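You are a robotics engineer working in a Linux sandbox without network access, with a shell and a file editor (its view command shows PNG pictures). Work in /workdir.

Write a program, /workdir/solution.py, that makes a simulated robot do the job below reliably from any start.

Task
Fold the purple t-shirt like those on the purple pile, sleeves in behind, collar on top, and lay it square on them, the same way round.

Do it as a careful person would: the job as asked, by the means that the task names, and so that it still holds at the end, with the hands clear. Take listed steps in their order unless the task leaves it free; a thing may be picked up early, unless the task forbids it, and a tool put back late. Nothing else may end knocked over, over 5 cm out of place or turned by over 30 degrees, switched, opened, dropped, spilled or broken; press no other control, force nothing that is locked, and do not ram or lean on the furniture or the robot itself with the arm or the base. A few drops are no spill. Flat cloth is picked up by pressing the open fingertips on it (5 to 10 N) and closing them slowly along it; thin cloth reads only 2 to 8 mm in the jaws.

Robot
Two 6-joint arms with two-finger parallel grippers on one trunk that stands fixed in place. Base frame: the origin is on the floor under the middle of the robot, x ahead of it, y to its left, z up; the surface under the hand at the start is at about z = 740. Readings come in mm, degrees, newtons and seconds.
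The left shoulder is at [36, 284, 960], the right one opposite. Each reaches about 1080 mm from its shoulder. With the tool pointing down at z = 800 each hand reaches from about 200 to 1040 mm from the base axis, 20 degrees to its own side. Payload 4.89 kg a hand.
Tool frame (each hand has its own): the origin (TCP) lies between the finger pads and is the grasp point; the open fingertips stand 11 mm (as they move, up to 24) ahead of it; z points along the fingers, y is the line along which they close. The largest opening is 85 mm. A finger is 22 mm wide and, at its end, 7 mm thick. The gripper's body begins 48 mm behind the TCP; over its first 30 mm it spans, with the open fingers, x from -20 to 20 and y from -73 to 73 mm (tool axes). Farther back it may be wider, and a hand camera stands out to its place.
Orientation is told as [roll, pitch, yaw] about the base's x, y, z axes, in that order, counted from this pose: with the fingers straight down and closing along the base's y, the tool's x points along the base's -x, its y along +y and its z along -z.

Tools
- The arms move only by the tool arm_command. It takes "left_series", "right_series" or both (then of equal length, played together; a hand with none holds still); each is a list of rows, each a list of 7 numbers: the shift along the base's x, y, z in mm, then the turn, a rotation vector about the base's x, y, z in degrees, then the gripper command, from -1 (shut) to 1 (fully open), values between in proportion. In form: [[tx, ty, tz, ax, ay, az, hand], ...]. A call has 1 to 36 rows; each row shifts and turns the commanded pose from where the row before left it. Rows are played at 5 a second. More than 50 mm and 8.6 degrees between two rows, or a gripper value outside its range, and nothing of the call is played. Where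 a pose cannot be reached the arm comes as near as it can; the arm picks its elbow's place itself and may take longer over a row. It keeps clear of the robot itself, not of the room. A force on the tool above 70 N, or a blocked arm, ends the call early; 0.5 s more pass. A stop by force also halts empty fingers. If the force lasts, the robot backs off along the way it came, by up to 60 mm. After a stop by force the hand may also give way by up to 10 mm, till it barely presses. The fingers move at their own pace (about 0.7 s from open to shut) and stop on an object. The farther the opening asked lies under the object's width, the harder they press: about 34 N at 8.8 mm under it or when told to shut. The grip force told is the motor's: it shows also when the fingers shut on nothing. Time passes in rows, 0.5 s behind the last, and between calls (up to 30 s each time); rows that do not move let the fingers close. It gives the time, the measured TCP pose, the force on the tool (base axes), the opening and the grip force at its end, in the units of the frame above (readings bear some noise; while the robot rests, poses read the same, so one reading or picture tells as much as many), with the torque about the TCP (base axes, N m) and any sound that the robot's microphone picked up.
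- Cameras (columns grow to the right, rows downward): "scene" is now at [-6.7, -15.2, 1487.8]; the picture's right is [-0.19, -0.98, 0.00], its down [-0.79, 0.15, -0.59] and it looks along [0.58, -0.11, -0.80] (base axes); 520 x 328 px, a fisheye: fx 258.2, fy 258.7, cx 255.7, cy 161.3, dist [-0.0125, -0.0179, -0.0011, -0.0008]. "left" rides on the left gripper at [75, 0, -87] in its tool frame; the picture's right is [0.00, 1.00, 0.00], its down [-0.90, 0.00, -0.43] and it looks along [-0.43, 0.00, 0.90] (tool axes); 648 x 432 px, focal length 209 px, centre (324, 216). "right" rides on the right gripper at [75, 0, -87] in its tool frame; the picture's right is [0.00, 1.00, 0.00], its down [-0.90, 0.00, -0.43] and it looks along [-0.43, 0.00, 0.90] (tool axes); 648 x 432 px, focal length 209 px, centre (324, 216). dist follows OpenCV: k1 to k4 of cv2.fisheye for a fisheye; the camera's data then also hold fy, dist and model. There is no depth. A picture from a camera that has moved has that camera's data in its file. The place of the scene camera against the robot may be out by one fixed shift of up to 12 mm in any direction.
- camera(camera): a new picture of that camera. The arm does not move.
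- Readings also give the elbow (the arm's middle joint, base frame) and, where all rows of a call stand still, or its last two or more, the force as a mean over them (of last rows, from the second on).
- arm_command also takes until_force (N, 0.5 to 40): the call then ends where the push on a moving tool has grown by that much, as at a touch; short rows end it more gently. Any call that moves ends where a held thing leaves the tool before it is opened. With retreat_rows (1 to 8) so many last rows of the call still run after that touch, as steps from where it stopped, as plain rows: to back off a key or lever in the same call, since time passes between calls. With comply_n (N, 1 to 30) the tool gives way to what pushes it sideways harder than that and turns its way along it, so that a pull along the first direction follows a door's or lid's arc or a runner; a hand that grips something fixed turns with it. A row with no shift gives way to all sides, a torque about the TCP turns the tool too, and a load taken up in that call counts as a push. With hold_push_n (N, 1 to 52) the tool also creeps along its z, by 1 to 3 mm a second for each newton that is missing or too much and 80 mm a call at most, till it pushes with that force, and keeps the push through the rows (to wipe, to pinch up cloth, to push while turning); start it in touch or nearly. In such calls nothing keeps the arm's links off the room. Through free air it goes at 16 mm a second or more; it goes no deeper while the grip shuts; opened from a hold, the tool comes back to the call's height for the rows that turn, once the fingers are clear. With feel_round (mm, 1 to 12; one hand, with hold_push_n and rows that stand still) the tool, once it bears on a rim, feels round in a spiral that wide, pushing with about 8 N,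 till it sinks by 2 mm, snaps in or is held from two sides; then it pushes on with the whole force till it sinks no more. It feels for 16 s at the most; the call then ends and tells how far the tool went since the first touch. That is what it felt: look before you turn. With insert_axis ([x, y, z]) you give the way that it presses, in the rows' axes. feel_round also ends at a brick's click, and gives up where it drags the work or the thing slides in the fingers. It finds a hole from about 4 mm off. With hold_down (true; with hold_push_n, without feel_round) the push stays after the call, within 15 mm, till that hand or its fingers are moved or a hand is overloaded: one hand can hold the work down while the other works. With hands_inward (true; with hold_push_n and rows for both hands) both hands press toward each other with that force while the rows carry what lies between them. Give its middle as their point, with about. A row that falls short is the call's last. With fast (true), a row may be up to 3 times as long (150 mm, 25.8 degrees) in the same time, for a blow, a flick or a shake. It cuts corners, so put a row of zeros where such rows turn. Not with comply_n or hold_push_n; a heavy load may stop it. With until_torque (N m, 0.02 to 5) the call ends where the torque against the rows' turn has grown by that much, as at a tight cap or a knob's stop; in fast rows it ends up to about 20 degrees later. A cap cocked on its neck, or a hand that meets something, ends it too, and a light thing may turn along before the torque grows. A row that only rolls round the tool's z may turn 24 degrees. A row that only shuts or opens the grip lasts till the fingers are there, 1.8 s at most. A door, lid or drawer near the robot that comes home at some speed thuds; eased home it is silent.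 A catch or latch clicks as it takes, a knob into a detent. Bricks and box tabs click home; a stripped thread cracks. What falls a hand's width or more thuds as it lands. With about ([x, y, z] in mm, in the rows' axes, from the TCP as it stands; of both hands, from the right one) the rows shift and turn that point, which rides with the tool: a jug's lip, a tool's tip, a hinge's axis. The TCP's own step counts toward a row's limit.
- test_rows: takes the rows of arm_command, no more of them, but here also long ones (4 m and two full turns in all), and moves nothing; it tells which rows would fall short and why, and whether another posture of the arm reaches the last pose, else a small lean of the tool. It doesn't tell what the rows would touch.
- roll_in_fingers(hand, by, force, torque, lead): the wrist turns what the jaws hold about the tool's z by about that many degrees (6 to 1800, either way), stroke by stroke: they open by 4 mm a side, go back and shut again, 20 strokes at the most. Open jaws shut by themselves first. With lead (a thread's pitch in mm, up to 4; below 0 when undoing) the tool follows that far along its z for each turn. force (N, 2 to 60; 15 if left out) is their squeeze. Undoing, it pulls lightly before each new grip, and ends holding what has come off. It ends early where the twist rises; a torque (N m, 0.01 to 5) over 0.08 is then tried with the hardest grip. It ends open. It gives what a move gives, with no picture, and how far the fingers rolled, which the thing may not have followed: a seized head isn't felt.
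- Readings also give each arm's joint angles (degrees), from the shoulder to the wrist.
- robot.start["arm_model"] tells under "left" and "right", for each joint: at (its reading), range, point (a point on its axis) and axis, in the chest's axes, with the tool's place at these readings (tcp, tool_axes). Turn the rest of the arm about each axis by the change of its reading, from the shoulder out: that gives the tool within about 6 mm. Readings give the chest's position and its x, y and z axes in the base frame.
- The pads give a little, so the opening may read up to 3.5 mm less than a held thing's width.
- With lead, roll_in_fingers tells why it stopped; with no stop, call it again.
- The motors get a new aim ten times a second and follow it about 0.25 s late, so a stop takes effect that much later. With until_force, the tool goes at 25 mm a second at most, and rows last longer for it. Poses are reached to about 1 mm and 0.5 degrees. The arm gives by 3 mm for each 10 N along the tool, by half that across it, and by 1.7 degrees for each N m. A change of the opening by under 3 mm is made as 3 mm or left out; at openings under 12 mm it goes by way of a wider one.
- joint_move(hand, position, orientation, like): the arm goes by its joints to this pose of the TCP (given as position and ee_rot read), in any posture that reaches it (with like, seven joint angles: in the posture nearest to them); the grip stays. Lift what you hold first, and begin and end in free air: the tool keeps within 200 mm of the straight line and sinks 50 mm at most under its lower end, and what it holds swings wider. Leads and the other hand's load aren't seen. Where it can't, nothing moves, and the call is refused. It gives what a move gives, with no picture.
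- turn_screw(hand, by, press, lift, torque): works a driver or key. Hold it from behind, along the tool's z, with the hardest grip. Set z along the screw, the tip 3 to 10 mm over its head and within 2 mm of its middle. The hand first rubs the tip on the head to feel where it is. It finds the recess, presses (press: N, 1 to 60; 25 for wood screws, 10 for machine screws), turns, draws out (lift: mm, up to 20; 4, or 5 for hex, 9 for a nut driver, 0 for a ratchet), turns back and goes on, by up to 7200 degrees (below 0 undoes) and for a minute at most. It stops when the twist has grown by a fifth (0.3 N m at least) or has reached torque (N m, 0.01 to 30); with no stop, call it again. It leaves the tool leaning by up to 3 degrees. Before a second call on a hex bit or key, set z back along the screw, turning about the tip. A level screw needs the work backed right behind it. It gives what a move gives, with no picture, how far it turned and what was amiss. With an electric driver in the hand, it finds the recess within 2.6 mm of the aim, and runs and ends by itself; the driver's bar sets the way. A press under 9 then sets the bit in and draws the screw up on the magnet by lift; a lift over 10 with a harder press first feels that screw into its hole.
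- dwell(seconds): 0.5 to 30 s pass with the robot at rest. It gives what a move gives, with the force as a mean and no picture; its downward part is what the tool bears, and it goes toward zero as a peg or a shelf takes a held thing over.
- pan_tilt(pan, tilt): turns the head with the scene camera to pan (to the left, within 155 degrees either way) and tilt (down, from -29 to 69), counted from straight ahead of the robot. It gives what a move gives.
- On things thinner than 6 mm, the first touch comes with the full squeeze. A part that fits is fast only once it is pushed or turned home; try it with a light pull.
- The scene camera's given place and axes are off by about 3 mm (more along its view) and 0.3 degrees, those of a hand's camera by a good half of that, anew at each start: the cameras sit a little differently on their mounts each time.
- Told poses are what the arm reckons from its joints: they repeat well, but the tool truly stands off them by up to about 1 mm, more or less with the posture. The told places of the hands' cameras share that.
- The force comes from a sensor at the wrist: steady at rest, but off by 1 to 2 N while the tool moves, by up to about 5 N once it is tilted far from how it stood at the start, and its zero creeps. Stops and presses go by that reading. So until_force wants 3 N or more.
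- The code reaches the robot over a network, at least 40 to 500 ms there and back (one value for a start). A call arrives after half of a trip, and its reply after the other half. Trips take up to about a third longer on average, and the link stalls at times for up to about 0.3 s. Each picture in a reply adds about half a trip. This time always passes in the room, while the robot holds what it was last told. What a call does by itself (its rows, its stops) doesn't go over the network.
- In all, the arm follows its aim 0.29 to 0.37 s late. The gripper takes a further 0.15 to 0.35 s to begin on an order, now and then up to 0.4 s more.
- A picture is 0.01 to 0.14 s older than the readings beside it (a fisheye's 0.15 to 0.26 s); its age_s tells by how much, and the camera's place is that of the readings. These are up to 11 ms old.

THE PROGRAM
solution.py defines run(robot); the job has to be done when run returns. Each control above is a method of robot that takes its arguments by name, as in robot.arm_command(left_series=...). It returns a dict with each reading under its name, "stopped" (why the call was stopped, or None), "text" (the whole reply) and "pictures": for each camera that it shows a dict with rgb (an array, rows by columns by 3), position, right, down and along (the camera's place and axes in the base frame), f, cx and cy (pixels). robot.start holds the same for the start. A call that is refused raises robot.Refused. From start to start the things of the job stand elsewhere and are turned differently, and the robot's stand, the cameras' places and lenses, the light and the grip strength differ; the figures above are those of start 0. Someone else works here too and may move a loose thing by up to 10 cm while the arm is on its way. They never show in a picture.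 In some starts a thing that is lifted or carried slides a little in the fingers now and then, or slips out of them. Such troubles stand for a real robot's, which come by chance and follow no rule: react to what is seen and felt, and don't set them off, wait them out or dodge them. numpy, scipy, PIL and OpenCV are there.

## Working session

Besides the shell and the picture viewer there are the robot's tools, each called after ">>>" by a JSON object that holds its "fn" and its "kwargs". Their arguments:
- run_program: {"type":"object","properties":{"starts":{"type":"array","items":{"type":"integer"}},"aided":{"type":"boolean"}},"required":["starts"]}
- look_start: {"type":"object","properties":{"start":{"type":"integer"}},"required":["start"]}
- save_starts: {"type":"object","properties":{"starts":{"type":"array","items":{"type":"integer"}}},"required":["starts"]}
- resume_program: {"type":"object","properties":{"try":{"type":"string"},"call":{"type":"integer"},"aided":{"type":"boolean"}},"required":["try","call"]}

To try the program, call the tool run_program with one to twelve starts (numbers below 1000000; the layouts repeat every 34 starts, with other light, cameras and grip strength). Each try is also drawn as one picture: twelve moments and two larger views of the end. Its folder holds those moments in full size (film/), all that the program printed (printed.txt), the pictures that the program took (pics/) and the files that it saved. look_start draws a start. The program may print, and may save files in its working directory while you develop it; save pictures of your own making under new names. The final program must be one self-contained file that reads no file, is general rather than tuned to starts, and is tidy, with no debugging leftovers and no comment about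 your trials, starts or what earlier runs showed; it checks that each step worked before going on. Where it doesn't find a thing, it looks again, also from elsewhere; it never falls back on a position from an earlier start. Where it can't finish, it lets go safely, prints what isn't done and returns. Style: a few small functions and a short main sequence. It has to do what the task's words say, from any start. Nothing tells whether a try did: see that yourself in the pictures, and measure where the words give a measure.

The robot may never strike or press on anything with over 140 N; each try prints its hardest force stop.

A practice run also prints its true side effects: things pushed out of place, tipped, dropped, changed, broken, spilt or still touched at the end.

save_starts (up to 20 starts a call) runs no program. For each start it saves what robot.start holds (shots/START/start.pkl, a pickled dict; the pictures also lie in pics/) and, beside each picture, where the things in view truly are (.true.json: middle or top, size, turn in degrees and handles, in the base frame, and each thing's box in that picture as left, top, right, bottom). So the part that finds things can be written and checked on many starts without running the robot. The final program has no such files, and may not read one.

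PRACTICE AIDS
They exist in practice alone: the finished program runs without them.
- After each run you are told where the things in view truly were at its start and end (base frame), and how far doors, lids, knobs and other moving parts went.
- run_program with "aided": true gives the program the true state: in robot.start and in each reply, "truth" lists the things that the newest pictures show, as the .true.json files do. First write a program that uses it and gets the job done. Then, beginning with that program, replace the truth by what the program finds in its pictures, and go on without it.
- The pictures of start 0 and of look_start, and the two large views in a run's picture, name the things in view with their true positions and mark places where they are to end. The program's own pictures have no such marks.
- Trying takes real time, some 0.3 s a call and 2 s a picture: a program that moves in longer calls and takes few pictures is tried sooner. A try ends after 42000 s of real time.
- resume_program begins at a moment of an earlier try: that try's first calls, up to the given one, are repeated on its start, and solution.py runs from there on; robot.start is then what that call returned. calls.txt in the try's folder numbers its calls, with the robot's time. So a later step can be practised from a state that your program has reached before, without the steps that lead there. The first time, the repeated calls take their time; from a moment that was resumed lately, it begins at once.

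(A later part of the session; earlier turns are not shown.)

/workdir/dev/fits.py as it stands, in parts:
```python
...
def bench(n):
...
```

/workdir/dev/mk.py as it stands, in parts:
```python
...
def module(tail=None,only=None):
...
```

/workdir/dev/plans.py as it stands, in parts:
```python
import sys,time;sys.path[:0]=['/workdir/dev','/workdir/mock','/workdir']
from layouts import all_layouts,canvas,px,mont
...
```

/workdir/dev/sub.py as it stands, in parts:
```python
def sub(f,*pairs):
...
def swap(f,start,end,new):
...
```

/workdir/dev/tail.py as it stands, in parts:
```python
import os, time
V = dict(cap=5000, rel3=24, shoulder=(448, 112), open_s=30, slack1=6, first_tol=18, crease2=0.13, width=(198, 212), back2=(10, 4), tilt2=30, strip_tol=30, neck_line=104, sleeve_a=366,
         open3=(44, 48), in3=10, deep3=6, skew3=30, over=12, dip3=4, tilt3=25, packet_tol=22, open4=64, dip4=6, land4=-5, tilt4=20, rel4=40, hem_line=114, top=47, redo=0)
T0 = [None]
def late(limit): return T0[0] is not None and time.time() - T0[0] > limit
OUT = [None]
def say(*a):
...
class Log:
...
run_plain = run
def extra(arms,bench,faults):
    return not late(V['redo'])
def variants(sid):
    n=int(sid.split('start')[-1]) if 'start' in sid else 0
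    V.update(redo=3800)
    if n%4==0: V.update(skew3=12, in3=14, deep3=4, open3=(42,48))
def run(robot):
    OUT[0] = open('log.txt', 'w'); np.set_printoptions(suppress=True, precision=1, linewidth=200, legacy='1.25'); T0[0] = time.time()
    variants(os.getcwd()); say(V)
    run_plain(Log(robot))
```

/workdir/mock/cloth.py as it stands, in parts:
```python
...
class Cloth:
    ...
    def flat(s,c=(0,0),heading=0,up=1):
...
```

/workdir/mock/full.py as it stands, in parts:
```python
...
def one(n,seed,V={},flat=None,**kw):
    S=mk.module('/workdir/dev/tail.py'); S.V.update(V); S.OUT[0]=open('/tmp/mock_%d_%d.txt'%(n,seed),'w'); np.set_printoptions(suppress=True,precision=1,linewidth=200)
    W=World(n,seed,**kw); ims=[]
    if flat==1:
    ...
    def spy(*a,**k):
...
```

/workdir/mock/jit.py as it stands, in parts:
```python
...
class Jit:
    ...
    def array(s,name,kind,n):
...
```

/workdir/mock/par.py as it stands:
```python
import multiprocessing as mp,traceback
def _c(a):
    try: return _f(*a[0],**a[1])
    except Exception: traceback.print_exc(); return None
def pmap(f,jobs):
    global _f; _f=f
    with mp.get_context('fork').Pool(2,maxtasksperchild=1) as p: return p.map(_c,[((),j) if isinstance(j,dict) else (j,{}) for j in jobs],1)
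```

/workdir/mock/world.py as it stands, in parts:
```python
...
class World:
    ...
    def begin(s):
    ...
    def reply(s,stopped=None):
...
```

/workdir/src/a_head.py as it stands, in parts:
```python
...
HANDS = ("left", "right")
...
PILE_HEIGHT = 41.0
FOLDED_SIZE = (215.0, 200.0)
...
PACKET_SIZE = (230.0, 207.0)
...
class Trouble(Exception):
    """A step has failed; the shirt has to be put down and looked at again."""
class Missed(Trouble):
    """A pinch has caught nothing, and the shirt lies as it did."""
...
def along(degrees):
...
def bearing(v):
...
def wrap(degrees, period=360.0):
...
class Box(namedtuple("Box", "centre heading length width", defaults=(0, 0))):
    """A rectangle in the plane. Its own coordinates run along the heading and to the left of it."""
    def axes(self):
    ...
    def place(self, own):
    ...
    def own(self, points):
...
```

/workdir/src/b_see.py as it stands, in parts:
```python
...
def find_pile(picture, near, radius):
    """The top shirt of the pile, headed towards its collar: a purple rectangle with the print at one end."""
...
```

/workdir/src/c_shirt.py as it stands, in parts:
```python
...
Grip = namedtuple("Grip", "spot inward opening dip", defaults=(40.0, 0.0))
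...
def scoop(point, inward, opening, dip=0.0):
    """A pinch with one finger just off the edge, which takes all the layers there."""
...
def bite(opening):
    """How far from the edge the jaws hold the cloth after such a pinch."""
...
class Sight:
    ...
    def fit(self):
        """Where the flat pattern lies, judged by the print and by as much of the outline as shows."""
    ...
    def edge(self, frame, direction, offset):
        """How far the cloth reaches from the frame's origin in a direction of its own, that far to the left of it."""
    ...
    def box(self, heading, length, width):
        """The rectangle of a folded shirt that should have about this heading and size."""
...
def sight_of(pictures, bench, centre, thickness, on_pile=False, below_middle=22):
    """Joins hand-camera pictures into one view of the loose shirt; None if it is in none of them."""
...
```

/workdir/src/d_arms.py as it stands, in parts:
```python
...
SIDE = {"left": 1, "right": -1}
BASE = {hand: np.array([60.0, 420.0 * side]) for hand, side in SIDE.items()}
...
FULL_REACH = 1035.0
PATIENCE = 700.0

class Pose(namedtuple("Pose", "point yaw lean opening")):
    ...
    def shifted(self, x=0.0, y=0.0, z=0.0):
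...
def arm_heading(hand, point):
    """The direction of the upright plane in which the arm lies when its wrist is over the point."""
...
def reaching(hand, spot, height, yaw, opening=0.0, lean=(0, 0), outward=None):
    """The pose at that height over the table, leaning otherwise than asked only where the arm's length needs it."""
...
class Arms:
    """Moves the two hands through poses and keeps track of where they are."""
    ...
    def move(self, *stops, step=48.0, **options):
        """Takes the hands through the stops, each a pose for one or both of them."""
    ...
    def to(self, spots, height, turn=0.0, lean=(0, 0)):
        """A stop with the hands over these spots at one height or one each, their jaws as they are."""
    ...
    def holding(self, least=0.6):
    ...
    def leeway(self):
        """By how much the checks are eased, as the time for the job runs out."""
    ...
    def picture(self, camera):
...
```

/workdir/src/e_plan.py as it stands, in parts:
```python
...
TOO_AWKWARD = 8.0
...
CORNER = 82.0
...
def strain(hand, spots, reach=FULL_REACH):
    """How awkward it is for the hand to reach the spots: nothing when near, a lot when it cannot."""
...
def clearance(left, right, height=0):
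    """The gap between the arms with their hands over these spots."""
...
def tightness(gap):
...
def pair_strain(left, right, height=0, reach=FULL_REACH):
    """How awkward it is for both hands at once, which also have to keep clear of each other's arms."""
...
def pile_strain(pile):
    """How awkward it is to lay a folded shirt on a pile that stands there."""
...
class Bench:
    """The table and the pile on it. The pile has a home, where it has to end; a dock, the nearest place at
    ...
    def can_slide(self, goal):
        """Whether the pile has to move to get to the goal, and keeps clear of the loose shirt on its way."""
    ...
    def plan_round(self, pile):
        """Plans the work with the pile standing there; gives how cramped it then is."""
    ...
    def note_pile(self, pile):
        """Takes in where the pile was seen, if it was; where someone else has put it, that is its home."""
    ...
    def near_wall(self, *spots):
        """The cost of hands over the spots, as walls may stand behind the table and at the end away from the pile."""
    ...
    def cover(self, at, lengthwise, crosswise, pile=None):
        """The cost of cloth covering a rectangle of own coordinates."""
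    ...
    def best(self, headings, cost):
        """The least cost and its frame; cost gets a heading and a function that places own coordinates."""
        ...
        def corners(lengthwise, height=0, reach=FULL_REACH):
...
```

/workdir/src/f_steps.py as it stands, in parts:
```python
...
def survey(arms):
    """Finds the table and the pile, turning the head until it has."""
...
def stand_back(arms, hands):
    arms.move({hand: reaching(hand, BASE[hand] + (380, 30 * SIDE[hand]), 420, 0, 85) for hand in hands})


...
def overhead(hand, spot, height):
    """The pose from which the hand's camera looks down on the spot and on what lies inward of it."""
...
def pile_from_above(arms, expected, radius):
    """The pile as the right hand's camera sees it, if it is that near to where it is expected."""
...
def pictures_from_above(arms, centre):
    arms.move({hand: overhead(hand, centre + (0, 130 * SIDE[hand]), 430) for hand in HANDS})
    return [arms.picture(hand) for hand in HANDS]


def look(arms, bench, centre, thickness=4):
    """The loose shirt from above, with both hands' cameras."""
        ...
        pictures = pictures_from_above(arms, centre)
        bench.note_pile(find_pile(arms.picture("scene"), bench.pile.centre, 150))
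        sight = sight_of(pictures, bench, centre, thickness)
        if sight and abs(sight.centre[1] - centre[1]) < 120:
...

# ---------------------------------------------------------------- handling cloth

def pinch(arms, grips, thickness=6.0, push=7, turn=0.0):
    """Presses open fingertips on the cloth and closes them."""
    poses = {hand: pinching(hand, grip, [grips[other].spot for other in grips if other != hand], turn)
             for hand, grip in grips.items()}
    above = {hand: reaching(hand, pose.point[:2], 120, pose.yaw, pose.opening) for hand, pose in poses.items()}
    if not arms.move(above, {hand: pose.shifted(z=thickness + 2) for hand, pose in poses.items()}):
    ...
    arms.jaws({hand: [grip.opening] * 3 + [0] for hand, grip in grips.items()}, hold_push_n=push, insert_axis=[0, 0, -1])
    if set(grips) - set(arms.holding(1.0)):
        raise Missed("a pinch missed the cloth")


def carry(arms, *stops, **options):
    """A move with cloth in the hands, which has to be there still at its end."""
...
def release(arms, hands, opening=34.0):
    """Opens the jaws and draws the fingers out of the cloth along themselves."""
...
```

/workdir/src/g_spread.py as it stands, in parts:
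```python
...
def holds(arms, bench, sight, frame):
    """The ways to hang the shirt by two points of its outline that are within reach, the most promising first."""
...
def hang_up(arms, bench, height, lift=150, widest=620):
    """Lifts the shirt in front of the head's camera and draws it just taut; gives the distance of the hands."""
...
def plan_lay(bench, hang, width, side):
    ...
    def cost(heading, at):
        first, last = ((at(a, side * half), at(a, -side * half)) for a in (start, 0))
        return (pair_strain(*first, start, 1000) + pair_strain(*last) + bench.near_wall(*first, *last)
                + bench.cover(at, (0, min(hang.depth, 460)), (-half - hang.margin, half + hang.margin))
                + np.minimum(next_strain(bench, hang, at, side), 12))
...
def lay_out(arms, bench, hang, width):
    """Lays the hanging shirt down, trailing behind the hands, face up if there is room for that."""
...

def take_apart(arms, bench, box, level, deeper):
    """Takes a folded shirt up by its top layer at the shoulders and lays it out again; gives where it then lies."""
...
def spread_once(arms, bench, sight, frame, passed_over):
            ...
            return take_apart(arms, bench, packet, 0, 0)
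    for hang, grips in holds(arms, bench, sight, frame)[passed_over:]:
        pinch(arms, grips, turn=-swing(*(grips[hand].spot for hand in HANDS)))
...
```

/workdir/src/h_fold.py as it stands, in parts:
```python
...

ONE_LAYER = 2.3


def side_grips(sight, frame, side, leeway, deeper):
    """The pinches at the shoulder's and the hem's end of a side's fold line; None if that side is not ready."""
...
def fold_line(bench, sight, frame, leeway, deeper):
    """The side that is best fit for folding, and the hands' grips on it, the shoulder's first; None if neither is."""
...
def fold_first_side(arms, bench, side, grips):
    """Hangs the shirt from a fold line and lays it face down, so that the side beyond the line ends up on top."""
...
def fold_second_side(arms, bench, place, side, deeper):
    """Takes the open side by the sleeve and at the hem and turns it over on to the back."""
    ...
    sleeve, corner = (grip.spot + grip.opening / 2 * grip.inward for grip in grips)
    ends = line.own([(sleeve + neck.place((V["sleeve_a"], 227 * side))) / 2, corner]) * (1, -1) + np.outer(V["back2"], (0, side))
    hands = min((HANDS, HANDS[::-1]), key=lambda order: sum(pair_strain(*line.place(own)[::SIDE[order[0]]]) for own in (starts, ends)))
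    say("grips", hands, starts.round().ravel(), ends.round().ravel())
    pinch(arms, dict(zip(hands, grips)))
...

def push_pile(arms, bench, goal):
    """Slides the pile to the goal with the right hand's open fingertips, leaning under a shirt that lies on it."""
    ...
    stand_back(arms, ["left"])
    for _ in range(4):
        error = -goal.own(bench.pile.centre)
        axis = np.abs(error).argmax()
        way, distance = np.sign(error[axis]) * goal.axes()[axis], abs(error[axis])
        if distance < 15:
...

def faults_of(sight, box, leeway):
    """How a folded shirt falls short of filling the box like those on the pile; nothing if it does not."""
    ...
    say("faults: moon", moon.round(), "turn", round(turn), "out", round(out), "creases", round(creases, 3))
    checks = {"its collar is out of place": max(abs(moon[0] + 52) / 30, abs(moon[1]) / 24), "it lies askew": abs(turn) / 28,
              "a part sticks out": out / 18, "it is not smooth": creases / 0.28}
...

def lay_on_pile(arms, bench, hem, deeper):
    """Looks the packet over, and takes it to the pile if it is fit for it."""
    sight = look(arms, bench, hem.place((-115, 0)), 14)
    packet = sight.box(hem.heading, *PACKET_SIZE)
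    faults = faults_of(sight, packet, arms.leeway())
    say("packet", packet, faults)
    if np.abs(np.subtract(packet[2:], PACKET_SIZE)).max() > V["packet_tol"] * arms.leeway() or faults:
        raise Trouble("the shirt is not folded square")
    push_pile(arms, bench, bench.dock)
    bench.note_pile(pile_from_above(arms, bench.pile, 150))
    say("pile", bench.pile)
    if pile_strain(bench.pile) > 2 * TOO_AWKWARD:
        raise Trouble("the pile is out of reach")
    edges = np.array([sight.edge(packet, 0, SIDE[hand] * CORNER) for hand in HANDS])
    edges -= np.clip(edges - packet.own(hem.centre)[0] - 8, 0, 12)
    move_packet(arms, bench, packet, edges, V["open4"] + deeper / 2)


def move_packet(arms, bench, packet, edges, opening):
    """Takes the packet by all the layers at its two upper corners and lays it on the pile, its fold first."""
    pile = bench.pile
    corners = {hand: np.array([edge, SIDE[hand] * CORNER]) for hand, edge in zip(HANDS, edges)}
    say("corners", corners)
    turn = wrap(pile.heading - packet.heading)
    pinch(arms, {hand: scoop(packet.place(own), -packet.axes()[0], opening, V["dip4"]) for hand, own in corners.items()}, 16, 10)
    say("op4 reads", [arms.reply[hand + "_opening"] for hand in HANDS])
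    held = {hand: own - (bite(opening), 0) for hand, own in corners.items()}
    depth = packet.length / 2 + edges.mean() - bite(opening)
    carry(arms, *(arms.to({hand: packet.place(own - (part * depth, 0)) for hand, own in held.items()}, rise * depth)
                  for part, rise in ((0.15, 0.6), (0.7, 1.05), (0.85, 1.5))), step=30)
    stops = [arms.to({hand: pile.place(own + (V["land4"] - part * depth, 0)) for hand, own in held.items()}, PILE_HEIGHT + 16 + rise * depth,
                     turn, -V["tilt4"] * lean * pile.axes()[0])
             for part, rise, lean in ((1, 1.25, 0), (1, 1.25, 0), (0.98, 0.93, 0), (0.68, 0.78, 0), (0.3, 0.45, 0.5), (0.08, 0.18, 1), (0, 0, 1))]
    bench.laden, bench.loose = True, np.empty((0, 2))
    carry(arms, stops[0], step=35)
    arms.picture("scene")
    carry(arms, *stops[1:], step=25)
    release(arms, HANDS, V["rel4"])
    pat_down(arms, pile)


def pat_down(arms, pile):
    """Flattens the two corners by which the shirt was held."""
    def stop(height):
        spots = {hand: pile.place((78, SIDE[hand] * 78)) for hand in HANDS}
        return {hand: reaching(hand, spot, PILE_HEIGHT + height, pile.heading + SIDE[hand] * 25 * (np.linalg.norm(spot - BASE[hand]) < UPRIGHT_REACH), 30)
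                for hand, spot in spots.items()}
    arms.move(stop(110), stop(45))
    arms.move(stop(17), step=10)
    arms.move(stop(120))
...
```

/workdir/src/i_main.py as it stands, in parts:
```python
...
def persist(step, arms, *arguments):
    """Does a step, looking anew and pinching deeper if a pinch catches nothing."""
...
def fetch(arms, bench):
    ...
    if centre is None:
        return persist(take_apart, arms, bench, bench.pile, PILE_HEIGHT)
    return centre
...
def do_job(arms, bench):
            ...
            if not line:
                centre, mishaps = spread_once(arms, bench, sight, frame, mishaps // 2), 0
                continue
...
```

```bash
cd /workdir && cat > /tmp/e.py <<'E'
import sys; sys.path[:0]=['/workdir/dev']
from sub import *
sub('src/f_steps.py',
'''        bench.note_pile(find_pile(arms.picture("scene"), bench.pile.centre, 150))
''','',
'''    for _ in range(4):
        pictures = pictures_from_above(arms, centre)
        sight = sight_of(pictures, bench, centre, thickness)
''','''    for _ in range(4):
        sight = sight_of(pictures_from_above(arms, centre), bench, centre, thickness)
''',
'''    arms.move({hand: reaching(hand, BASE[hand] + (380, 30 * SIDE[hand]), 420, 0, 85) for hand in hands})
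''','''    """Draws the hands back to their own sides, one by one if the arms are in each other's way."""
    stop = {hand: reaching(hand, BASE[hand] + (380, 30 * SIDE[hand]), 420, 0, 85) for hand in hands}
    if not arms.move(stop):
        for hand in [*hands] * 2:
            arms.move({hand: stop[hand]})
''',
'''    arms.move({hand: overhead(hand, centre + (0, 130 * SIDE[hand]), 430) for hand in HANDS})
''','''    stop = {hand: overhead(hand, centre + (0, 130 * SIDE[hand]), 430) for hand in HANDS}
    if not arms.move(stop):
        stand_back(arms, HANDS)
        arms.move(stop)
''',
'''def pinch(arms, grips, thickness=6.0, push=7, turn=0.0):
    """Presses open fingertips on the cloth and closes them."""
''','''def try_pinch(arms, grips, thickness, push, turn):
    """Presses open fingertips on the cloth and closes them; gives how much each hand then holds."""
''',
'''    if set(grips) - set(arms.holding(1.0)):
        raise Missed("a pinch missed the cloth")
''','''    return {hand: arms.reply[hand + "_opening"] for hand in grips}


def pinch(arms, grips, thickness=6.0, push=7, turn=0.0):
    if min(try_pinch(arms, grips, thickness, push, turn).values()) < NO_CLOTH:
        raise Missed("a pinch missed the cloth")
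''',
'''# ---------------------------------------------------------------- handling cloth

''','''# ---------------------------------------------------------------- handling cloth

# What the shut jaws read at most with nothing, one layer, and the upper half of a folded shirt between them.
NO_CLOTH, ONE_LAYER, UPPER_HALF = 1.0, 2.3, 6.8


''')
sub('src/h_fold.py','''ONE_LAYER = 2.3


''','')
swap('src/g_spread.py','def take_apart','    for hang, grips in holds(','''def take_apart(arms, bench, box, level):
    """Takes a folded shirt up by the shoulders alone and lays it out again; gives where it then lies."""
    openings = dict.fromkeys(HANDS, V["open_p"])
    for lengthwise in (70, 50, 70, 35, 0):
        grips = {hand: Grip(box.place((lengthwise, SIDE[hand] * CORNER)), box.axes()[0], openings[hand]) for hand in HANDS}
        caught = try_pinch(arms, grips, level + 20, V["push_p"], -box.heading)
        say("apart reads", list(caught.values()), list(openings.values()))
        if not lengthwise or all(NO_CLOTH < mm < UPPER_HALF for mm in caught.values()):
            break
        release(arms, HANDS)
        openings = {hand: max(openings[hand] + 9 * (mm <= NO_CLOTH) - 5 * (mm >= UPPER_HALF), 16) for hand, mm in caught.items()}
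    return lay_out(arms, bench, BY_SHOULDERS, hang_up(arms, bench, 505, level + 400, 2 * CORNER + 15))


def spread_once(arms, bench, sight, frame, mishaps):
    """Takes the shirt up and lays it out more open than it was, in another way after mishaps; gives where it then lies."""
    if sight.chest and sight.area < 55000 and mishaps == 1:
        packet = sight.box(wrap(sight.chest.heading), *PACKET_SIZE)
        if pile_strain(packet) < TOO_AWKWARD / 2:
            return take_apart(arms, bench, packet, 0)
''')
sub('src/g_spread.py','holds(arms, bench, sight, frame)[passed_over:]','holds(arms, bench, sight, frame)[mishaps // 2:]',
'''        first, last = ((at(a, side * half), at(a, -side * half)) for a in (start, 0))
        return (pair_strain(*first, start, 1000) + pair_strain(*last) + bench.near_wall(*first, *last)
''','''        first, middle, last = ((at(a, side * half), at(a, -side * half)) for a in (start, start / 2, 0))
        return (pair_strain(*first, start, 1000) + pair_strain(*last) + bench.near_wall(*first, *last)
                + tightness(np.minimum(clearance(*middle, start / 2), clearance(*last, 130)) - 15)
''')
sub('src/i_main.py','persist(take_apart, arms, bench, bench.pile, PILE_HEIGHT)','take_apart(arms, bench, bench.pile, PILE_HEIGHT)','frame, mishaps // 2), 0','frame, mishaps), 0')
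sub('src/h_fold.py',
'''227 * side))) / 2, corner]) * (1, -1) + np.outer(V["back2"], (0, side))
''','''227 * side))) / 2, corner]) * (1, -1)
    ends += np.outer((10, 4 - 2 * np.clip(width - seam + V["flap2"], 4, width - 185)), (0, side))
''',
'abs(moon[1]) / 24','abs(moon[1]) / 30')
swap('src/h_fold.py','def push_pile','def faults_of','''def nudge(arms, bench, way, shift):
    """Pushes the pile that way with the right hand's open fingertips, leaning under a shirt that lies on it."""
    behind = bench.pile.centre - (np.abs(bench.pile.axes() @ way) @ FOLDED_SIZE / 2 + 13) * way
    heading = arm_heading("right", behind)
    yaw = heading + wrap(bearing(way) - heading, 180)
    start, end = (reaching("right", behind + part, 6 * bench.laden - 8, yaw, 85, 25 * bench.laden * way) for part in (-40 * way, shift))
    if arms.move({"right": start.shifted(z=140)}, {"right": start.shifted(z=80)}):
        arms.move({"right": start}, until_force=8)
    if np.linalg.norm(arms.pose["right"].point - start.point) < 15 and arms.move({"right": end}, step=18):
        bench.pile = bench.pile._replace(centre=bench.pile.centre + shift)
    back = arms.pose["right"].shifted(*-25 * way)
    if not arms.move({"right": back}, {"right": back.shifted(z=140)}):
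        arms.move({"right": back.shifted(z=140)})


def push_pile(arms, bench, goal):
    """Slides the pile to the goal, looking at it before and after each push."""
    if not bench.can_slide(goal):
        return
    stand_back(arms, ["left"])
    for pushes_left in range(4, -1, -1):
        bench.pile = pile_from_above(arms, bench.pile, 250) or bench.pile
        say("pushed", bench.pile)
        error = -goal.own(bench.pile.centre)
        axis = np.abs(error).argmax()
        way, distance = np.sign(error[axis]) * goal.axes()[axis], abs(error[axis])
        if distance < 15 or not pushes_left:
            break
        nudge(arms, bench, way, distance * way + np.clip(error[1 - axis], -distance / 6, distance / 6) * goal.axes()[1 - axis])
    bench.plan_round(bench.pile)


''')
swap('src/h_fold.py','def lay_on_pile','def pat_down','''def lay_on_pile(arms, bench, hem, deeper):
    """Looks the packet over, and takes it to the pile if it is fit for it."""
    sight = look(arms, bench, hem.place((-115, 0)), 14)
    packet = sight.box(hem.heading, *PACKET_SIZE)
    faults = faults_of(sight, packet, arms.leeway())
    say("packet", packet, faults)
    if np.abs(np.subtract(packet[2:], PACKET_SIZE)).max() > V["packet_tol"] * arms.leeway() or faults:
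        raise Trouble("the shirt is not folded square")
    if trial(arms, bench, sight, packet, hem):
        return lay_on_pile(arms, bench, hem, deeper)
    push_pile(arms, bench, bench.dock)
    bench.note_pile(pile_from_above(arms, bench.pile, 150))
    say("pile", bench.pile)
    if pile_strain(bench.pile) > 2 * TOO_AWKWARD:
        raise Trouble("the pile is out of reach")
    move_packet(arms, bench, packet, upper_corners(sight, packet, hem), V["open4"] + deeper / 2, bench.pile, PILE_HEIGHT)


def upper_corners(sight, packet, hem):
    """Where each hand takes the packet: far enough in to catch the hem too, but not so far that the collar droops."""
    offsets = (CORNER + 0.55 * V["skew4"]) * np.array([1, -1])
    edges = np.array([sight.edge(packet, 0, np.sign(offset) * CORNER) for offset in offsets]) - 0.15 * V["skew4"]
    edges -= np.clip(edges - packet.own(hem.centre)[0] - 8, 0, 12)
    edges = np.clip(edges, packet.length / 2 - V["inset"][1], packet.length / 2 - V["inset"][0])
    say("hem at", packet.own(hem.centre)[0].round(), "half", round(packet.length / 2))
    return dict(zip(HANDS, np.column_stack([edges, offsets])))


def move_packet(arms, bench, packet, corners, opening, pile, level):
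    """Takes the packet by all the layers at its two upper corners and lays it on the pile, its fold first."""
    say("corners", corners)
    turn = wrap(pile.heading - packet.heading)
    inward = {hand: -along(SIDE[hand] * V["skew4"]) for hand in HANDS}
    pinch(arms, {hand: scoop(packet.place(own), inward[hand] @ packet.axes(), opening, V["dip4"]) for hand, own in corners.items()}, 16, 10, turn * V["turn4"])
    say("op4 reads", [arms.reply[hand + "_opening"] for hand in HANDS])
    held = {hand: own + bite(opening) * inward[hand] for hand, own in corners.items()}
    depth = packet.length / 2 + np.mean([own[0] for own in held.values()])
    carry(arms, *(arms.to({hand: packet.place(own - (part * depth, 0)) for hand, own in held.items()}, rise * depth)
                  for part, rise in ((0.15, 0.6), (0.7, 1.05), (0.85, 1.5))), step=30)
    stops = [arms.to({hand: pile.place(own + (V["land4"] - part * depth, 0)) for hand, own in held.items()}, level + 16 + rise * depth,
                     turn, -V["tilt4"] * lean * pile.axes()[0])
             for part, rise, lean in ((1, 1.25, 0), (1, 1.25, 0), (0.98, 0.93, 0), (0.68, 0.78, 0), (0.3, 0.45, 0.5), *V["end4"])]
    bench.laden, bench.loose = level > 0, np.empty((0, 2))
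    carry(arms, stops[0], step=35)
    carry(arms, *stops[1:], step=25)
    release(arms, HANDS, V["rel4"])
    pat_down(arms, pile, level)


''')
sub('src/h_fold.py','def pat_down(arms, pile):','def pat_down(arms, pile, level):','reaching(hand, spot, PILE_HEIGHT + height,','reaching(hand, spot, level + height,','arms.move(stop(17), step=10)','arms.move(stop(V["pat"]), step=10)')
sub('src/d_arms.py','PATIENCE = 700.0','PATIENCE = 1400.0')
sub('dev/tail.py','back2=(10, 4),','flap2=48, open_p=28, push_p=6, skew4=0, inset=(-50, 13), turn4=0, pat=14, end4=((0.08, 0.18, 1), (0, 0, 1)),','cap=5000','cap=6300')
swap('dev/tail.py','def extra','def run(robot)','''def extra(arms,bench,faults):
    return not late(V['redo'])
STEEP=dict(end4=((0.05,0.2,1),(-0.01,0.08,1),(0.02,0,1)),land4=-8)
TRIALS=[]
def trial(arms,bench,sight,packet,hem):
    if not TRIALS or late(V['cap']+300) or pile_strain(packet)>TOO_AWKWARD: return False
    old=dict(V); t=TRIALS.pop(0); V.update(t,inset=(20,20)); say('TRIAL',t)
    try: move_packet(arms,bench,packet,upper_corners(sight,packet,hem),V['open4'],packet,0)
    finally: V.update(old)
    return True
def variants(sid):
    n=int(sid.split('start')[-1]) if 'start' in sid else 0
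    A,B,C=dict(STEEP,tilt4=0),dict(STEEP,tilt4=-12),dict(STEEP,tilt4=8,skew4=25)
    TRIALS[:]=[[A,B],[B,C],[C,A]][n%3]
    V.update(STEEP,tilt4=0,redo=5200)
''')
E
python3 /tmp/e.py && python3 dev/mk.py dev/tail.py && python3 dev/plans.py 2>&1 | tail -36; cat /tmp/r1.py | head -30
```

```text
any+- | hem | shoulders | side | left+- right+-
0 t20.9   0.3  0.0 |  0.9  0.4 |  0.2  0.7 |  0.0  0.0 |  0.2  0.7  0.9  1.1
1 t17.3  73.8 24.4 | 57.3 20.4 | 31.5  4.2 | 15.7  5.4 | 19.8 27.9  6.1  6.7
2 t8.6   1.2  0.7 |  6.0  3.7 |  0.6  2.0 |  0.0  0.0 |  1.1  4.7  2.2  2.9
3 t12.3   1.6  0.2 |  2.2  1.5 |  1.8  1.5 |  0.2  0.0 |  2.6  5.8  3.8  2.5
4 t9.3   1.1  0.5 |  3.9  1.9 |  0.4  1.3 |  0.0  0.0 |  0.5  1.6  1.4  2.2
5 t13.0   0.5  0.0 |  1.8  1.5 |  0.5  1.2 |  0.0  0.0 |  0.9  2.8  1.5  2.4
6 t19.7 109.4 53.6 | 95.8 43.2 | 68.2 18.2 | 56.4 21.6 | 32.9 68.3 20.8 25.8
7 t8.4   2.7  0.5 |  8.9  8.6 |  5.9  2.9 |  0.5  0.2 |  6.6 31.7  3.7  3.1
8 t20.6   0.4  0.0 |  2.1  1.5 |  0.5  1.6 |  0.0  0.0 |  0.7  3.6  1.8  2.7
9 t8.7   0.9  0.5 |  4.7  6.1 |  2.6  3.6 |  0.0  0.0 |  1.7 11.7  2.4  5.6
10 t11.5   0.7  0.1 |  1.4  1.4 |  0.4  1.1 |  0.0  0.0 |  0.9  2.6  1.6  2.3
11 t12.7   0.7  0.1 |  1.3  0.8 |  0.3  1.2 |  0.0  0.0 |  0.5  1.7  1.3  2.0
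12 t7.6   1.7  0.4 |  6.9  9.2 |  6.7  5.3 |  0.3  0.1 |  7.4 26.4  2.9  4.3
13 t16.2  62.8 15.7 | 37.4 17.5 | 14.5  4.0 |  7.4  2.6 | 21.9 39.8  5.8  6.3
14 t8.2   1.3  0.1 |  2.0  1.5 |  1.7  1.4 |  0.1  0.0 |  2.3  8.4  3.3  2.6
15 t19.4   0.5  0.1 |  2.1  2.1 |  0.8  1.2 |  0.0  0.0 |  1.1  4.2  1.7  2.3
16 t7.8   2.3  0.7 |  8.9 12.4 | 12.6  7.3 |  0.5  0.2 | 15.6 41.9  5.8 17.4
17 t8.1   0.8  0.0 |  0.9  0.3 |  0.1  0.4 |  0.0  0.0 |  0.1  0.7  0.9  0.8
18 t7.2   0.4  0.2 |  1.7  1.3 |  0.7  1.0 |  0.0  0.0 |  1.2  3.9  1.6  1.5
19 t23.7   3.0  1.2 |  8.2  9.7 |  9.4  7.2 |  0.5  0.2 | 13.4 67.9  9.5 23.9
20 t7.1   2.0  0.4 |  8.0  9.0 |  6.0  6.9 |  0.4  0.2 |  7.0 32.7  3.2  4.5
21 t8.2   0.6  0.1 |  2.4  3.0 |  1.2  2.0 |  0.0  0.0 |  1.4  7.0  1.8  2.2
22 t10.0   0.6  0.0 |  1.0  0.2 |  0.1  0.4 |  0.0  0.0 |  0.1  0.5  1.0  1.1
23 t22.7  84.5 25.9 | 64.8 21.6 | 35.9  4.6 | 23.2  7.5 | 34.5 31.4  8.4  7.6
24 t8.9   0.1  0.0 |  0.9  0.2 |  0.1  0.5 |  0.0  0.0 |  0.2  0.7  1.0  0.9
25 t7.9   0.7  0.3 |  2.6  1.1 |  0.1  0.8 |  0.0  0.0 |  0.3  0.6  1.2  1.2
26 t19.3   0.3  0.0 |  1.7  0.7 |  0.2  0.7 |  0.0  0.0 |  0.3  0.8  1.2  1.6
27 t8.1   0.6  0.0 |  3.6  6.2 |  1.3  2.6 |  0.0  0.0 |  2.5  9.2  2.6  3.6
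28 t15.2 113.1 57.9 |102.5 50.2 | 71.6 21.7 | 59.6 27.1 | 34.4 43.1 27.0 19.4
29 t8.6   0.9  0.4 |  4.2  3.6 |  1.6  0.9 |  0.0  0.0 |  2.7  6.1  2.7  3.2
30 t8.3   0.7  0.1 |  1.3  1.2 |  0.1  0.5 |  0.0  0.0 |  0.1  0.6  0.9  1.0
31 t7.6   0.3  0.1 |  1.2  1.1 |  0.9  0.5 |  0.0  0.0 |  1.4  3.9  1.5  1.3
32 t15.6  45.7 11.6 | 21.9 16.6 | 15.1  7.7 |  7.5  3.4 | 12.3 13.5 73.7 24.5
33 t8.8   0.5  0.0 |  1.8  1.6 |  0.6  1.2 |  0.0  0.0 |  0.8  3.0  1.5  2.2
import sys;sys.path.insert(0,'/workdir/mock')
from full import *
show(pmap(one,[dict(n=n,seed=s,flat=1,V=dict(cap=200,pat=1,redo=-1,**v)) for n,s,v in((13,1,dict()),(19,2,dict(dip3=7, open4=60)))]),9)
```

```bash
cd /workdir && cat mock/full.py | head -50; cat /tmp/r2.py
```

```text
from world import *
from par import pmap
import time,os,io,re
def heap(W,seed):
    f='/tmp/heap_%d.npy'%seed; c=W.c
    if not os.path.exists(f):
        r=np.random.RandomState(seed); c.flat((5000,5000),r.uniform(0,360),r.choice([-1,1])); c.run(.2); A=c.A; k=r.randint(len(c.tri)); p=c.X[c.tri[k]].mean(0)
        A['AI'][:3]=c.tri[k]; A['AW'][0]=(1/3,1/3,1/3,.3); c.j.set(na=1); ph=r.rand()*6
        path=[p+(0,0,z) for z in np.arange(0,600,7)]; path+=[path[-1]]*30; path+=[p+(45*np.sin(z/55+ph)*min(1,(600-z)/99),45*np.cos(z/55+ph)*min(1,(600-z)/99),z) for z in np.arange(600,40,-4)]
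        for a,b in zip(path,path[1:]): A['A0'][0,:3]=a; A['A1'][0,:3]=b; c.run(.02)
        c.j.set(na=0); c.run(1); np.save(f,c.X.copy()); print('heap',seed,c.cross())
    X=np.load(f); X[:,:2]-=(X[:,:2].min(0)+X[:,:2].max(0))/2; X[:,:2]+=W.tee['centre'][:2]
    while W.pile.outside(X).min()<25: X[:,:2]+=W.pile.axes()[1]*10
    c.put(X); c.run(0.3)
def one(n,seed,V={},flat=None,**kw):
    S=mk.module('/workdir/dev/tail.py'); S.V.update(V); S.OUT[0]=open('/tmp/mock_%d_%d.txt'%(n,seed),'w'); np.set_printoptions(suppress=True,precision=1,linewidth=200)
    W=World(n,seed,**kw); ims=[]
    if flat==1:
        r=np.random.RandomState(seed); B=S.Bench(W.table,W.pile); h=r.uniform(0,360)
        _,F=B.best([h],lambda h,at:10*B.cover(at,(-230,230),(-250,250))+S.strain('left',at(0,0),900)+S.strain('right',at(0,0),1000)); flat=(F.centre,h,r.choice([1,-1]))
    if flat: W.c.flat(*flat); W.c.run(0.3)
    else: heap(W,seed)
    W.begin(); look=S.look
    def spy(*a,**k):
        r=look(*a,**k); ims.append(W.top(half=330,res=2.6)); return r
    S.look=spy; t=time.time(); S.run_plain(S.Log(W)); ims.append(W.top(W.pile.centre,200,400/253))
    print(n,seed,'t=%.0f real=%.0f'%(W.t,time.time()-t),W.notes,W.neat() if W.pile.outside(W.c.X.mean(0))<0 else None,flush=True); return ims
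def show(R,n=8):
    R=[r or [] for r in R]; cv2.imwrite('/tmp/m.png',mont(sum([(r[:n-1]+r[n-1:][-1:]+[np.zeros((9,9,3),np.uint8)]*n)[:n] for r in R],[]),n))
if __name__=='__main__':
    show(pmap(one,[tuple(map(int,a.split(':'))) for a in sys.argv[1:]]))
import sys;sys.path.insert(0,'/workdir/mock')
from full import *
S=mk.module('/workdir/dev/tail.py'); S.OUT[0]=sys.stdout
W=World(3,1); W.c.flat((700,300),180,-1); W.begin(); arms=S.Arms(S.Log(W)); b=S.survey(arms)
print(b.can_slide(b.dock), b.can_slide(b.home)); s=S.look(arms,b,np.array([600,300.])); print(b.can_slide(b.dock))
S.pat_down(arms,b.dock)
```

```bash
cd /workdir && cat > /tmp/r3.py <<'E'
import sys;sys.path.insert(0,'/workdir/mock')
from full import *
def go(n,case):
    S=mk.module('/workdir/dev/tail.py'); S.OUT[0]=open('/tmp/mock_%d.txt'%n,'w'); np.set_printoptions(suppress=True,precision=1,linewidth=200); S.variants('start%d'%n); S.T0[0]=time.time()
    W=World(n,1); B=S.Bench(W.table,W.pile)
    _,F=B.best([170],lambda h,at:10*B.cover(at,(-230,230),(-250,250))+S.strain('left',at(0,0),900)+S.strain('right',at(0,0),1000)); W.c.flat(F.centre,170,1); W.c.run(.3)
    W.begin(); arms=S.Arms(S.Log(W)); b=S.survey(arms); s=S.look(arms,b,F.centre)
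    try:
        if case==0:
            line=S.fold_line(b,s,s.fit(),1.5,0); p=S.fold_first_side(arms,b,*line); S.V.update(first_tol=50,crease2=1,strip_tol=80)
            p=S.fold_second_side(arms,b,p,line[0],0)
            S.push_pile(arms,b,b.dock); S.take_apart(arms,b,S.Box(p.place((350,0)),p.heading+180),0)
        else:
            pk=S.Box(F.centre,0,230,207); hem=S.Box(pk.place((100,0)),0)
            while S.trial(arms,b,s,pk,hem): pass
    except S.Trouble as e: print('trouble',e)
    print(n,W.t,W.notes)
pmap(go,[(3,0),(4,1)])
E
timeout 560 python3 /tmp/r3.py; grep "^==" /tmp/mock_3.txt /tmp/mock_4.txt | cut -c1-200
```

```text
4 51.42000000000244 [(26.8, 'hands collide -17'), (48.1, 'hands collide -17')]
3 83.94000000000044 [(55.3, 'pressed into table right'), (73.5, 'hands collide -0')]
/tmp/mock_3.txt:== side 1 [0.  0.  0.2 0.  0.  0. ]
/tmp/mock_3.txt:== side -1 [0.  0.  0.2 0.  0.  0. ]
/tmp/mock_3.txt:== plan 2.5653295123700413 Box(centre=array([ 969., -178.]), heading=np.int64(140), length=0, width=0) 1 ['left', 'right']
/tmp/mock_3.txt:== op1 reads [3.2, 2.8000000000000003]
/tmp/mock_3.txt:== crease 0.04 -131 bent 0.7
/tmp/mock_3.txt:== second: nape [447.  92.] 0.87 seam 235 hem -8 tip [352. 252.] creases 0.0
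/tmp/mock_3.txt:== grips ('left', 'right') [337. 133.  14.  26.] [ 343. -109.   14.  -29.]
/tmp/mock_3.txt:== pushed Box(centre=array([ 725.3, -674.7]), heading=np.float64(361.6509394818977), length=np.float64(240.79008344581743), width=np.float64(211.69976516347668))
/tmp/mock_3.txt:== pushed Box(centre=array([ 716.5, -399.8]), heading=np.float64(361.6509394818977), length=np.float64(240.79008344581743), width=np.float64(211.69976516347668))
/tmp/mock_3.txt:== apart reads [3.2, 4.4] [28, 28]
/tmp/mock_3.txt:== print pixels 0
/tmp/mock_3.txt:== lay 2.2 Box(centre=array([494.,  -3.]), heading=np.int64(0), length=0, width=0) 1 1 170.99380111261198
/tmp/mock_4.txt:== TRIAL {'end4': ((0.05, 0.2, 1), (-0.01, 0.08, 1), (0.02, 0, 1)), 'land4': -8, 'tilt4': -12}
/tmp/mock_4.txt:== hem at 100.0 half 115
/tmp/mock_4.txt:== corners {'left': array([95., 82.]), 'right': array([ 95., -82.])}
/tmp/mock_4.txt:== op4 reads [3.2, 3.2]
/tmp/mock_4.txt:== TRIAL {'end4': ((0.05, 0.2, 1), (-0.01, 0.08, 1), (0.02, 0, 1)), 'land4': -8, 'tilt4': 8, 'skew4': 25}
/tmp/mock_4.txt:== hem at 100.0 half 115
/tmp/mock_4.txt:== corners {'left': array([95. , 95.8]), 'right': array([ 95. , -95.8])}
/tmp/mock_4.txt:== op4 reads [3.2, 3.2]
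```

```bash
cd /workdir && grep -v "^     T" /tmp/mock_4.txt | sed -n 12,32p | cut -c1-170; grep -n -B3 -A12 "hands collide" mock/world.py | head -60;  grep -v "^     T" /tmp/mock_3.txt | grep -A12 "pushed" | head -34 | cut -c1-170
```

```text
== corners {'left': array([95., 82.]), 'right': array([ 95., -82.])}
#9 arm_co  t=11.6 real=10 l(645 328 781|-6 0 -90|F 0 0 0|o 64.0) r(645 164 781|6 0 90|F 0 0 0|o 64.0) 
#10 arm_co  t=14.3 real=11 l(645 328 762|-6 0 -90|F -0 -1 2|o 3.2) r(645 164 762|6 0 90|F 0 0 2|o 3.2) 
== op4 reads [3.2, 3.2]
#11 arm_co  t=17.2 real=13 l(487 328 1018|-0 0 -90|F -0 -0 -0|o 3.2) r(487 164 1018|0 0 90|F -0 0 -0|o 3.2) 
#12 arm_co  t=18.1 real=14 l(453 328 992|-0 0 -90|F 0 -0 -0|o 3.2) r(453 164 992|0 0 90|F 0 0 -0|o 3.2) 
#13 arm_co  t=21.8 real=17 l(616 328 778|12 0 -90|F 0 -0 0|o 3.2) r(616 164 778|-12 -0 90|F 0 0 1|o 3.2) 
#14 arm_co  t=22.7 real=17 l(616 328 778|12 0 -90|F 0 -0 0|o 40.0) r(616 164 778|-12 -0 90|F 0 0 0|o 40.0) 
#15 arm_co  t=23.8 real=18 l(613 328 892|0 0 -90|F 0 -0 0|o 40.0) r(613 164 892|-0 0 90|F 0 0 0|o 40.0) 
#16 arm_co  t=27.7 real=19 l(654 324 807|0 0 25|F 0 -0 0|o 30.0) r(654 168 807|-0 0 -25|F 0 0 0|o 30.0) 
#17 arm_co  t=29.0 real=20 l(654 324 776|0 0 25|F 0 -0 0|o 30.0) r(654 168 776|-0 0 -25|F 0 0 0|o 30.0) 
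#18 arm_co  t=30.1 real=20 l(654 324 882|0 0 25|F 0 -0 0|o 30.0) r(654 168 882|-0 0 -25|F 0 0 0|o 30.0) 
== TRIAL {'end4': ((0.05, 0.2, 1), (-0.01, 0.08, 1), (0.02, 0, 1)), 'land4': -8, 'tilt4': 8, 'skew4': 25}
== hem at 100.0 half 115
== corners {'left': array([95. , 95.8]), 'right': array([ 95. , -95.8])}
#19 arm_co  t=33.6 real=22 l(648 331 781|-6 -0 -65|F 0 -0 0|o 64.0) r(648 162 781|6 0 65|F 0 0 0|o 64.0) 
#20 arm_co  t=36.3 real=24 l(648 331 762|-6 -0 -65|F -0 -3 1|o 3.2) r(648 162 762|6 0 65|F -0 3 1|o 3.2) 
== op4 reads [3.2, 3.2]
#21 arm_co  t=39.2 real=26 l(487 326 1024|-0 0 -65|F 0 -1 -0|o 3.2) r(487 167 1024|0 0 65|F -0 1 -0|o 3.2) 
#22 arm_co  t=40.1 real=27 l(453 326 996|0 -0 -65|F 0 -1 -0|o 3.2) r(453 167 996|0 0 65|F -0 1 -0|o 3.2) 
#23 arm_co  t=43.8 real=30 l(627 326 778|-7 3 -65|F 0 -1 1|o 3.2) r(627 167 778|7 3 65|F 0 1 0|o 3.2) 
78-            low=min(min(a[2],b[2])-r-Z-s.floor(a[:2]) for a,b,r in parts[h][1:])
79-            if low<0: s.note('hand body on table %s %.0f'%(h,low))
80-        d=min(segdist(a,b,c,e)-r-q for a,b,r in parts['left'] for c,e,q in parts['right'])
81:        if d<0: s.note('hands collide %.0f'%d)
82-    def arm_command(s,left_series=None,right_series=None,until_force=None,hold_push_n=None,fast=False,insert_axis=None,**kw):
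83-        ser={h:np.array(v,float) for h,v in zip(HANDS,(left_series,right_series)) if v is not None}; N=len(next(iter(ser.values()))); k=3 if fast else 1
84-        for v in ser.values():
85-            if len(v)!=N or N>36 or np.linalg.norm(v[:,:3],axis=1).max()>50*k or np.linalg.norm(v[:,3:6],axis=1).max()>8.6*k or np.abs(v[:,6]).max()>1 or not np.isfinite(v).all(): raise s.Refused('rows')
86-        if hold_push_n:
87-            for h in ser:
88-                tip=s.p[h]+s.M(h)[:,2]*tipz(s.w[h]); lean=np.hypot(*s.M(h)[:2,2]); dz=Z+s.floor(tip[:2])+3+11*lean-tip[2]
89-                s.p[h]=s.p[h]+(0,0,max(dz,-80))
90-        aim={h:[s.p[h].copy(),s.r[h]] for h in ser}; mid={h:s.p[h].copy() for h in ser}; F0={h:s.F[h].copy() for h in ser}; stop=None
91-        for i in range(N+1):
92-            row={h:(v[i] if i<N and not stop else np.r_[np.zeros(6),s.want[h]/42.5-1]) for h,v in ser.items()}
93-            n=25 if i==N else 10
== pushed Box(centre=array([ 725.3, -674.7]), heading=np.float64(361.6509394818977), length=np.float64(240.79008344581743), width=np.float64(211.69976516347668))
#25 arm_co  t=51.0 real=23 l(440 450 1182|-0 -0 0|F 0 -0 0|o 85.0) r(730 -828 834|-0 0 -88|F -0 0 0|o 85.0) 
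#26 arm_co  t=54.7 real=23 l(440 450 1182|-0 -0 0|F 0 -0 0|o 85.0) r(730 -828 754|-0 0 -88|F -0 0 0|o 85.0) 
#27 arm_co  t=58.8 real=23 l(440 450 1182|-0 -0 0|F 0 -0 0|o 85.0) r(720 -513 754|-0 0 -88|F -0 0 0|o 85.0) 
#28 arm_co  t=60.1 real=23 l(440 450 1182|-0 -0 0|F 0 -0 0|o 85.0) r(721 -538 894|-0 0 -88|F -0 0 0|o 85.0) 
#29 arm_co  t=65.2 real=23 l(440 450 1182|-0 -0 0|F 0 -0 0|o 85.0) r(716 -370 1012|-0 0 90|F -0 0 0|o 85.0) 
#30 camera right t=65.4 real=23 l(440 450 1182|-0 -0 0|F 0 -0 0|o 85.0) r(716 -370 1012|-0 0 90|F -0 0 0|o 85.0) 
== pushed Box(centre=array([ 716.5, -399.8]), heading=np.float64(361.6509394818977), length=np.float64(240.79008344581743), width=np.float64(211.69976516347668))
#31 arm_co  t=69.9 real=31 l(830 74 784|-0 -0 52|F 0 -0 0|o 28.0) r(729 -56 784|-0 0 52|F -0 0 0|o 28.0) 
#32 arm_co  t=71.7 real=32 l(830 74 767|-0 -0 52|F -0 -0 1|o 3.2) r(729 -56 767|-0 0 52|F 0 0 1|o 4.4) 
== apart reads [3.2, 4.4] [28, 28]
#33 arm_co  t=75.2 real=36 l(619 171 1267|-0 -0 90|F 0 -0 -0|o 3.2) r(618 22 1267|-4 -2 90|F -0 0 -0|o 4.4) 
#34 arm_co  t=76.3 real=37 l(619 186 1267|-0 -0 90|F 0 -1 -0|o 3.2) r(618 7 1267|-2 -1 90|F -0 1 -0|o 4.4) 
#35 camera scene t=76.5 real=37 l(619 186 1267|-0 -0 90|F 0 -1 -0|o 3.2) r(618 7 1267|-2 -1 90|F -0 1 -0|o 4.4) 
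== print pixels 0
== lay 2.2 Box(centre=array([494.,  -3.]), heading=np.int64(0), length=0, width=0) 1 1 170.99380111261198
#36 arm_co  t=82.0 real=44 l(494 82 772|-0 -0 90|F 0 -1 1|o 3.2) r(494 -88 772|-0 -0 90|F 0 1 1|o 4.4) 
#37 arm_co  t=82.8 real=45 l(494 82 772|-0 -0 90|F 0 -0 0|o 34.0) r(494 -88 772|-0 -0 90|F 0 0 0|o 34.0) 
#38 arm_co  t=83.9 real=46 l(494 82 887|-0 -0 90|F 0 -0 0|o 34.0) r(494 -88 887|-0 -0 90|F 0 0 0|o 34.0) 
```

```bash
cd /workdir && cp solution.py dev/sol_023.py
```

```text
(no output)
```

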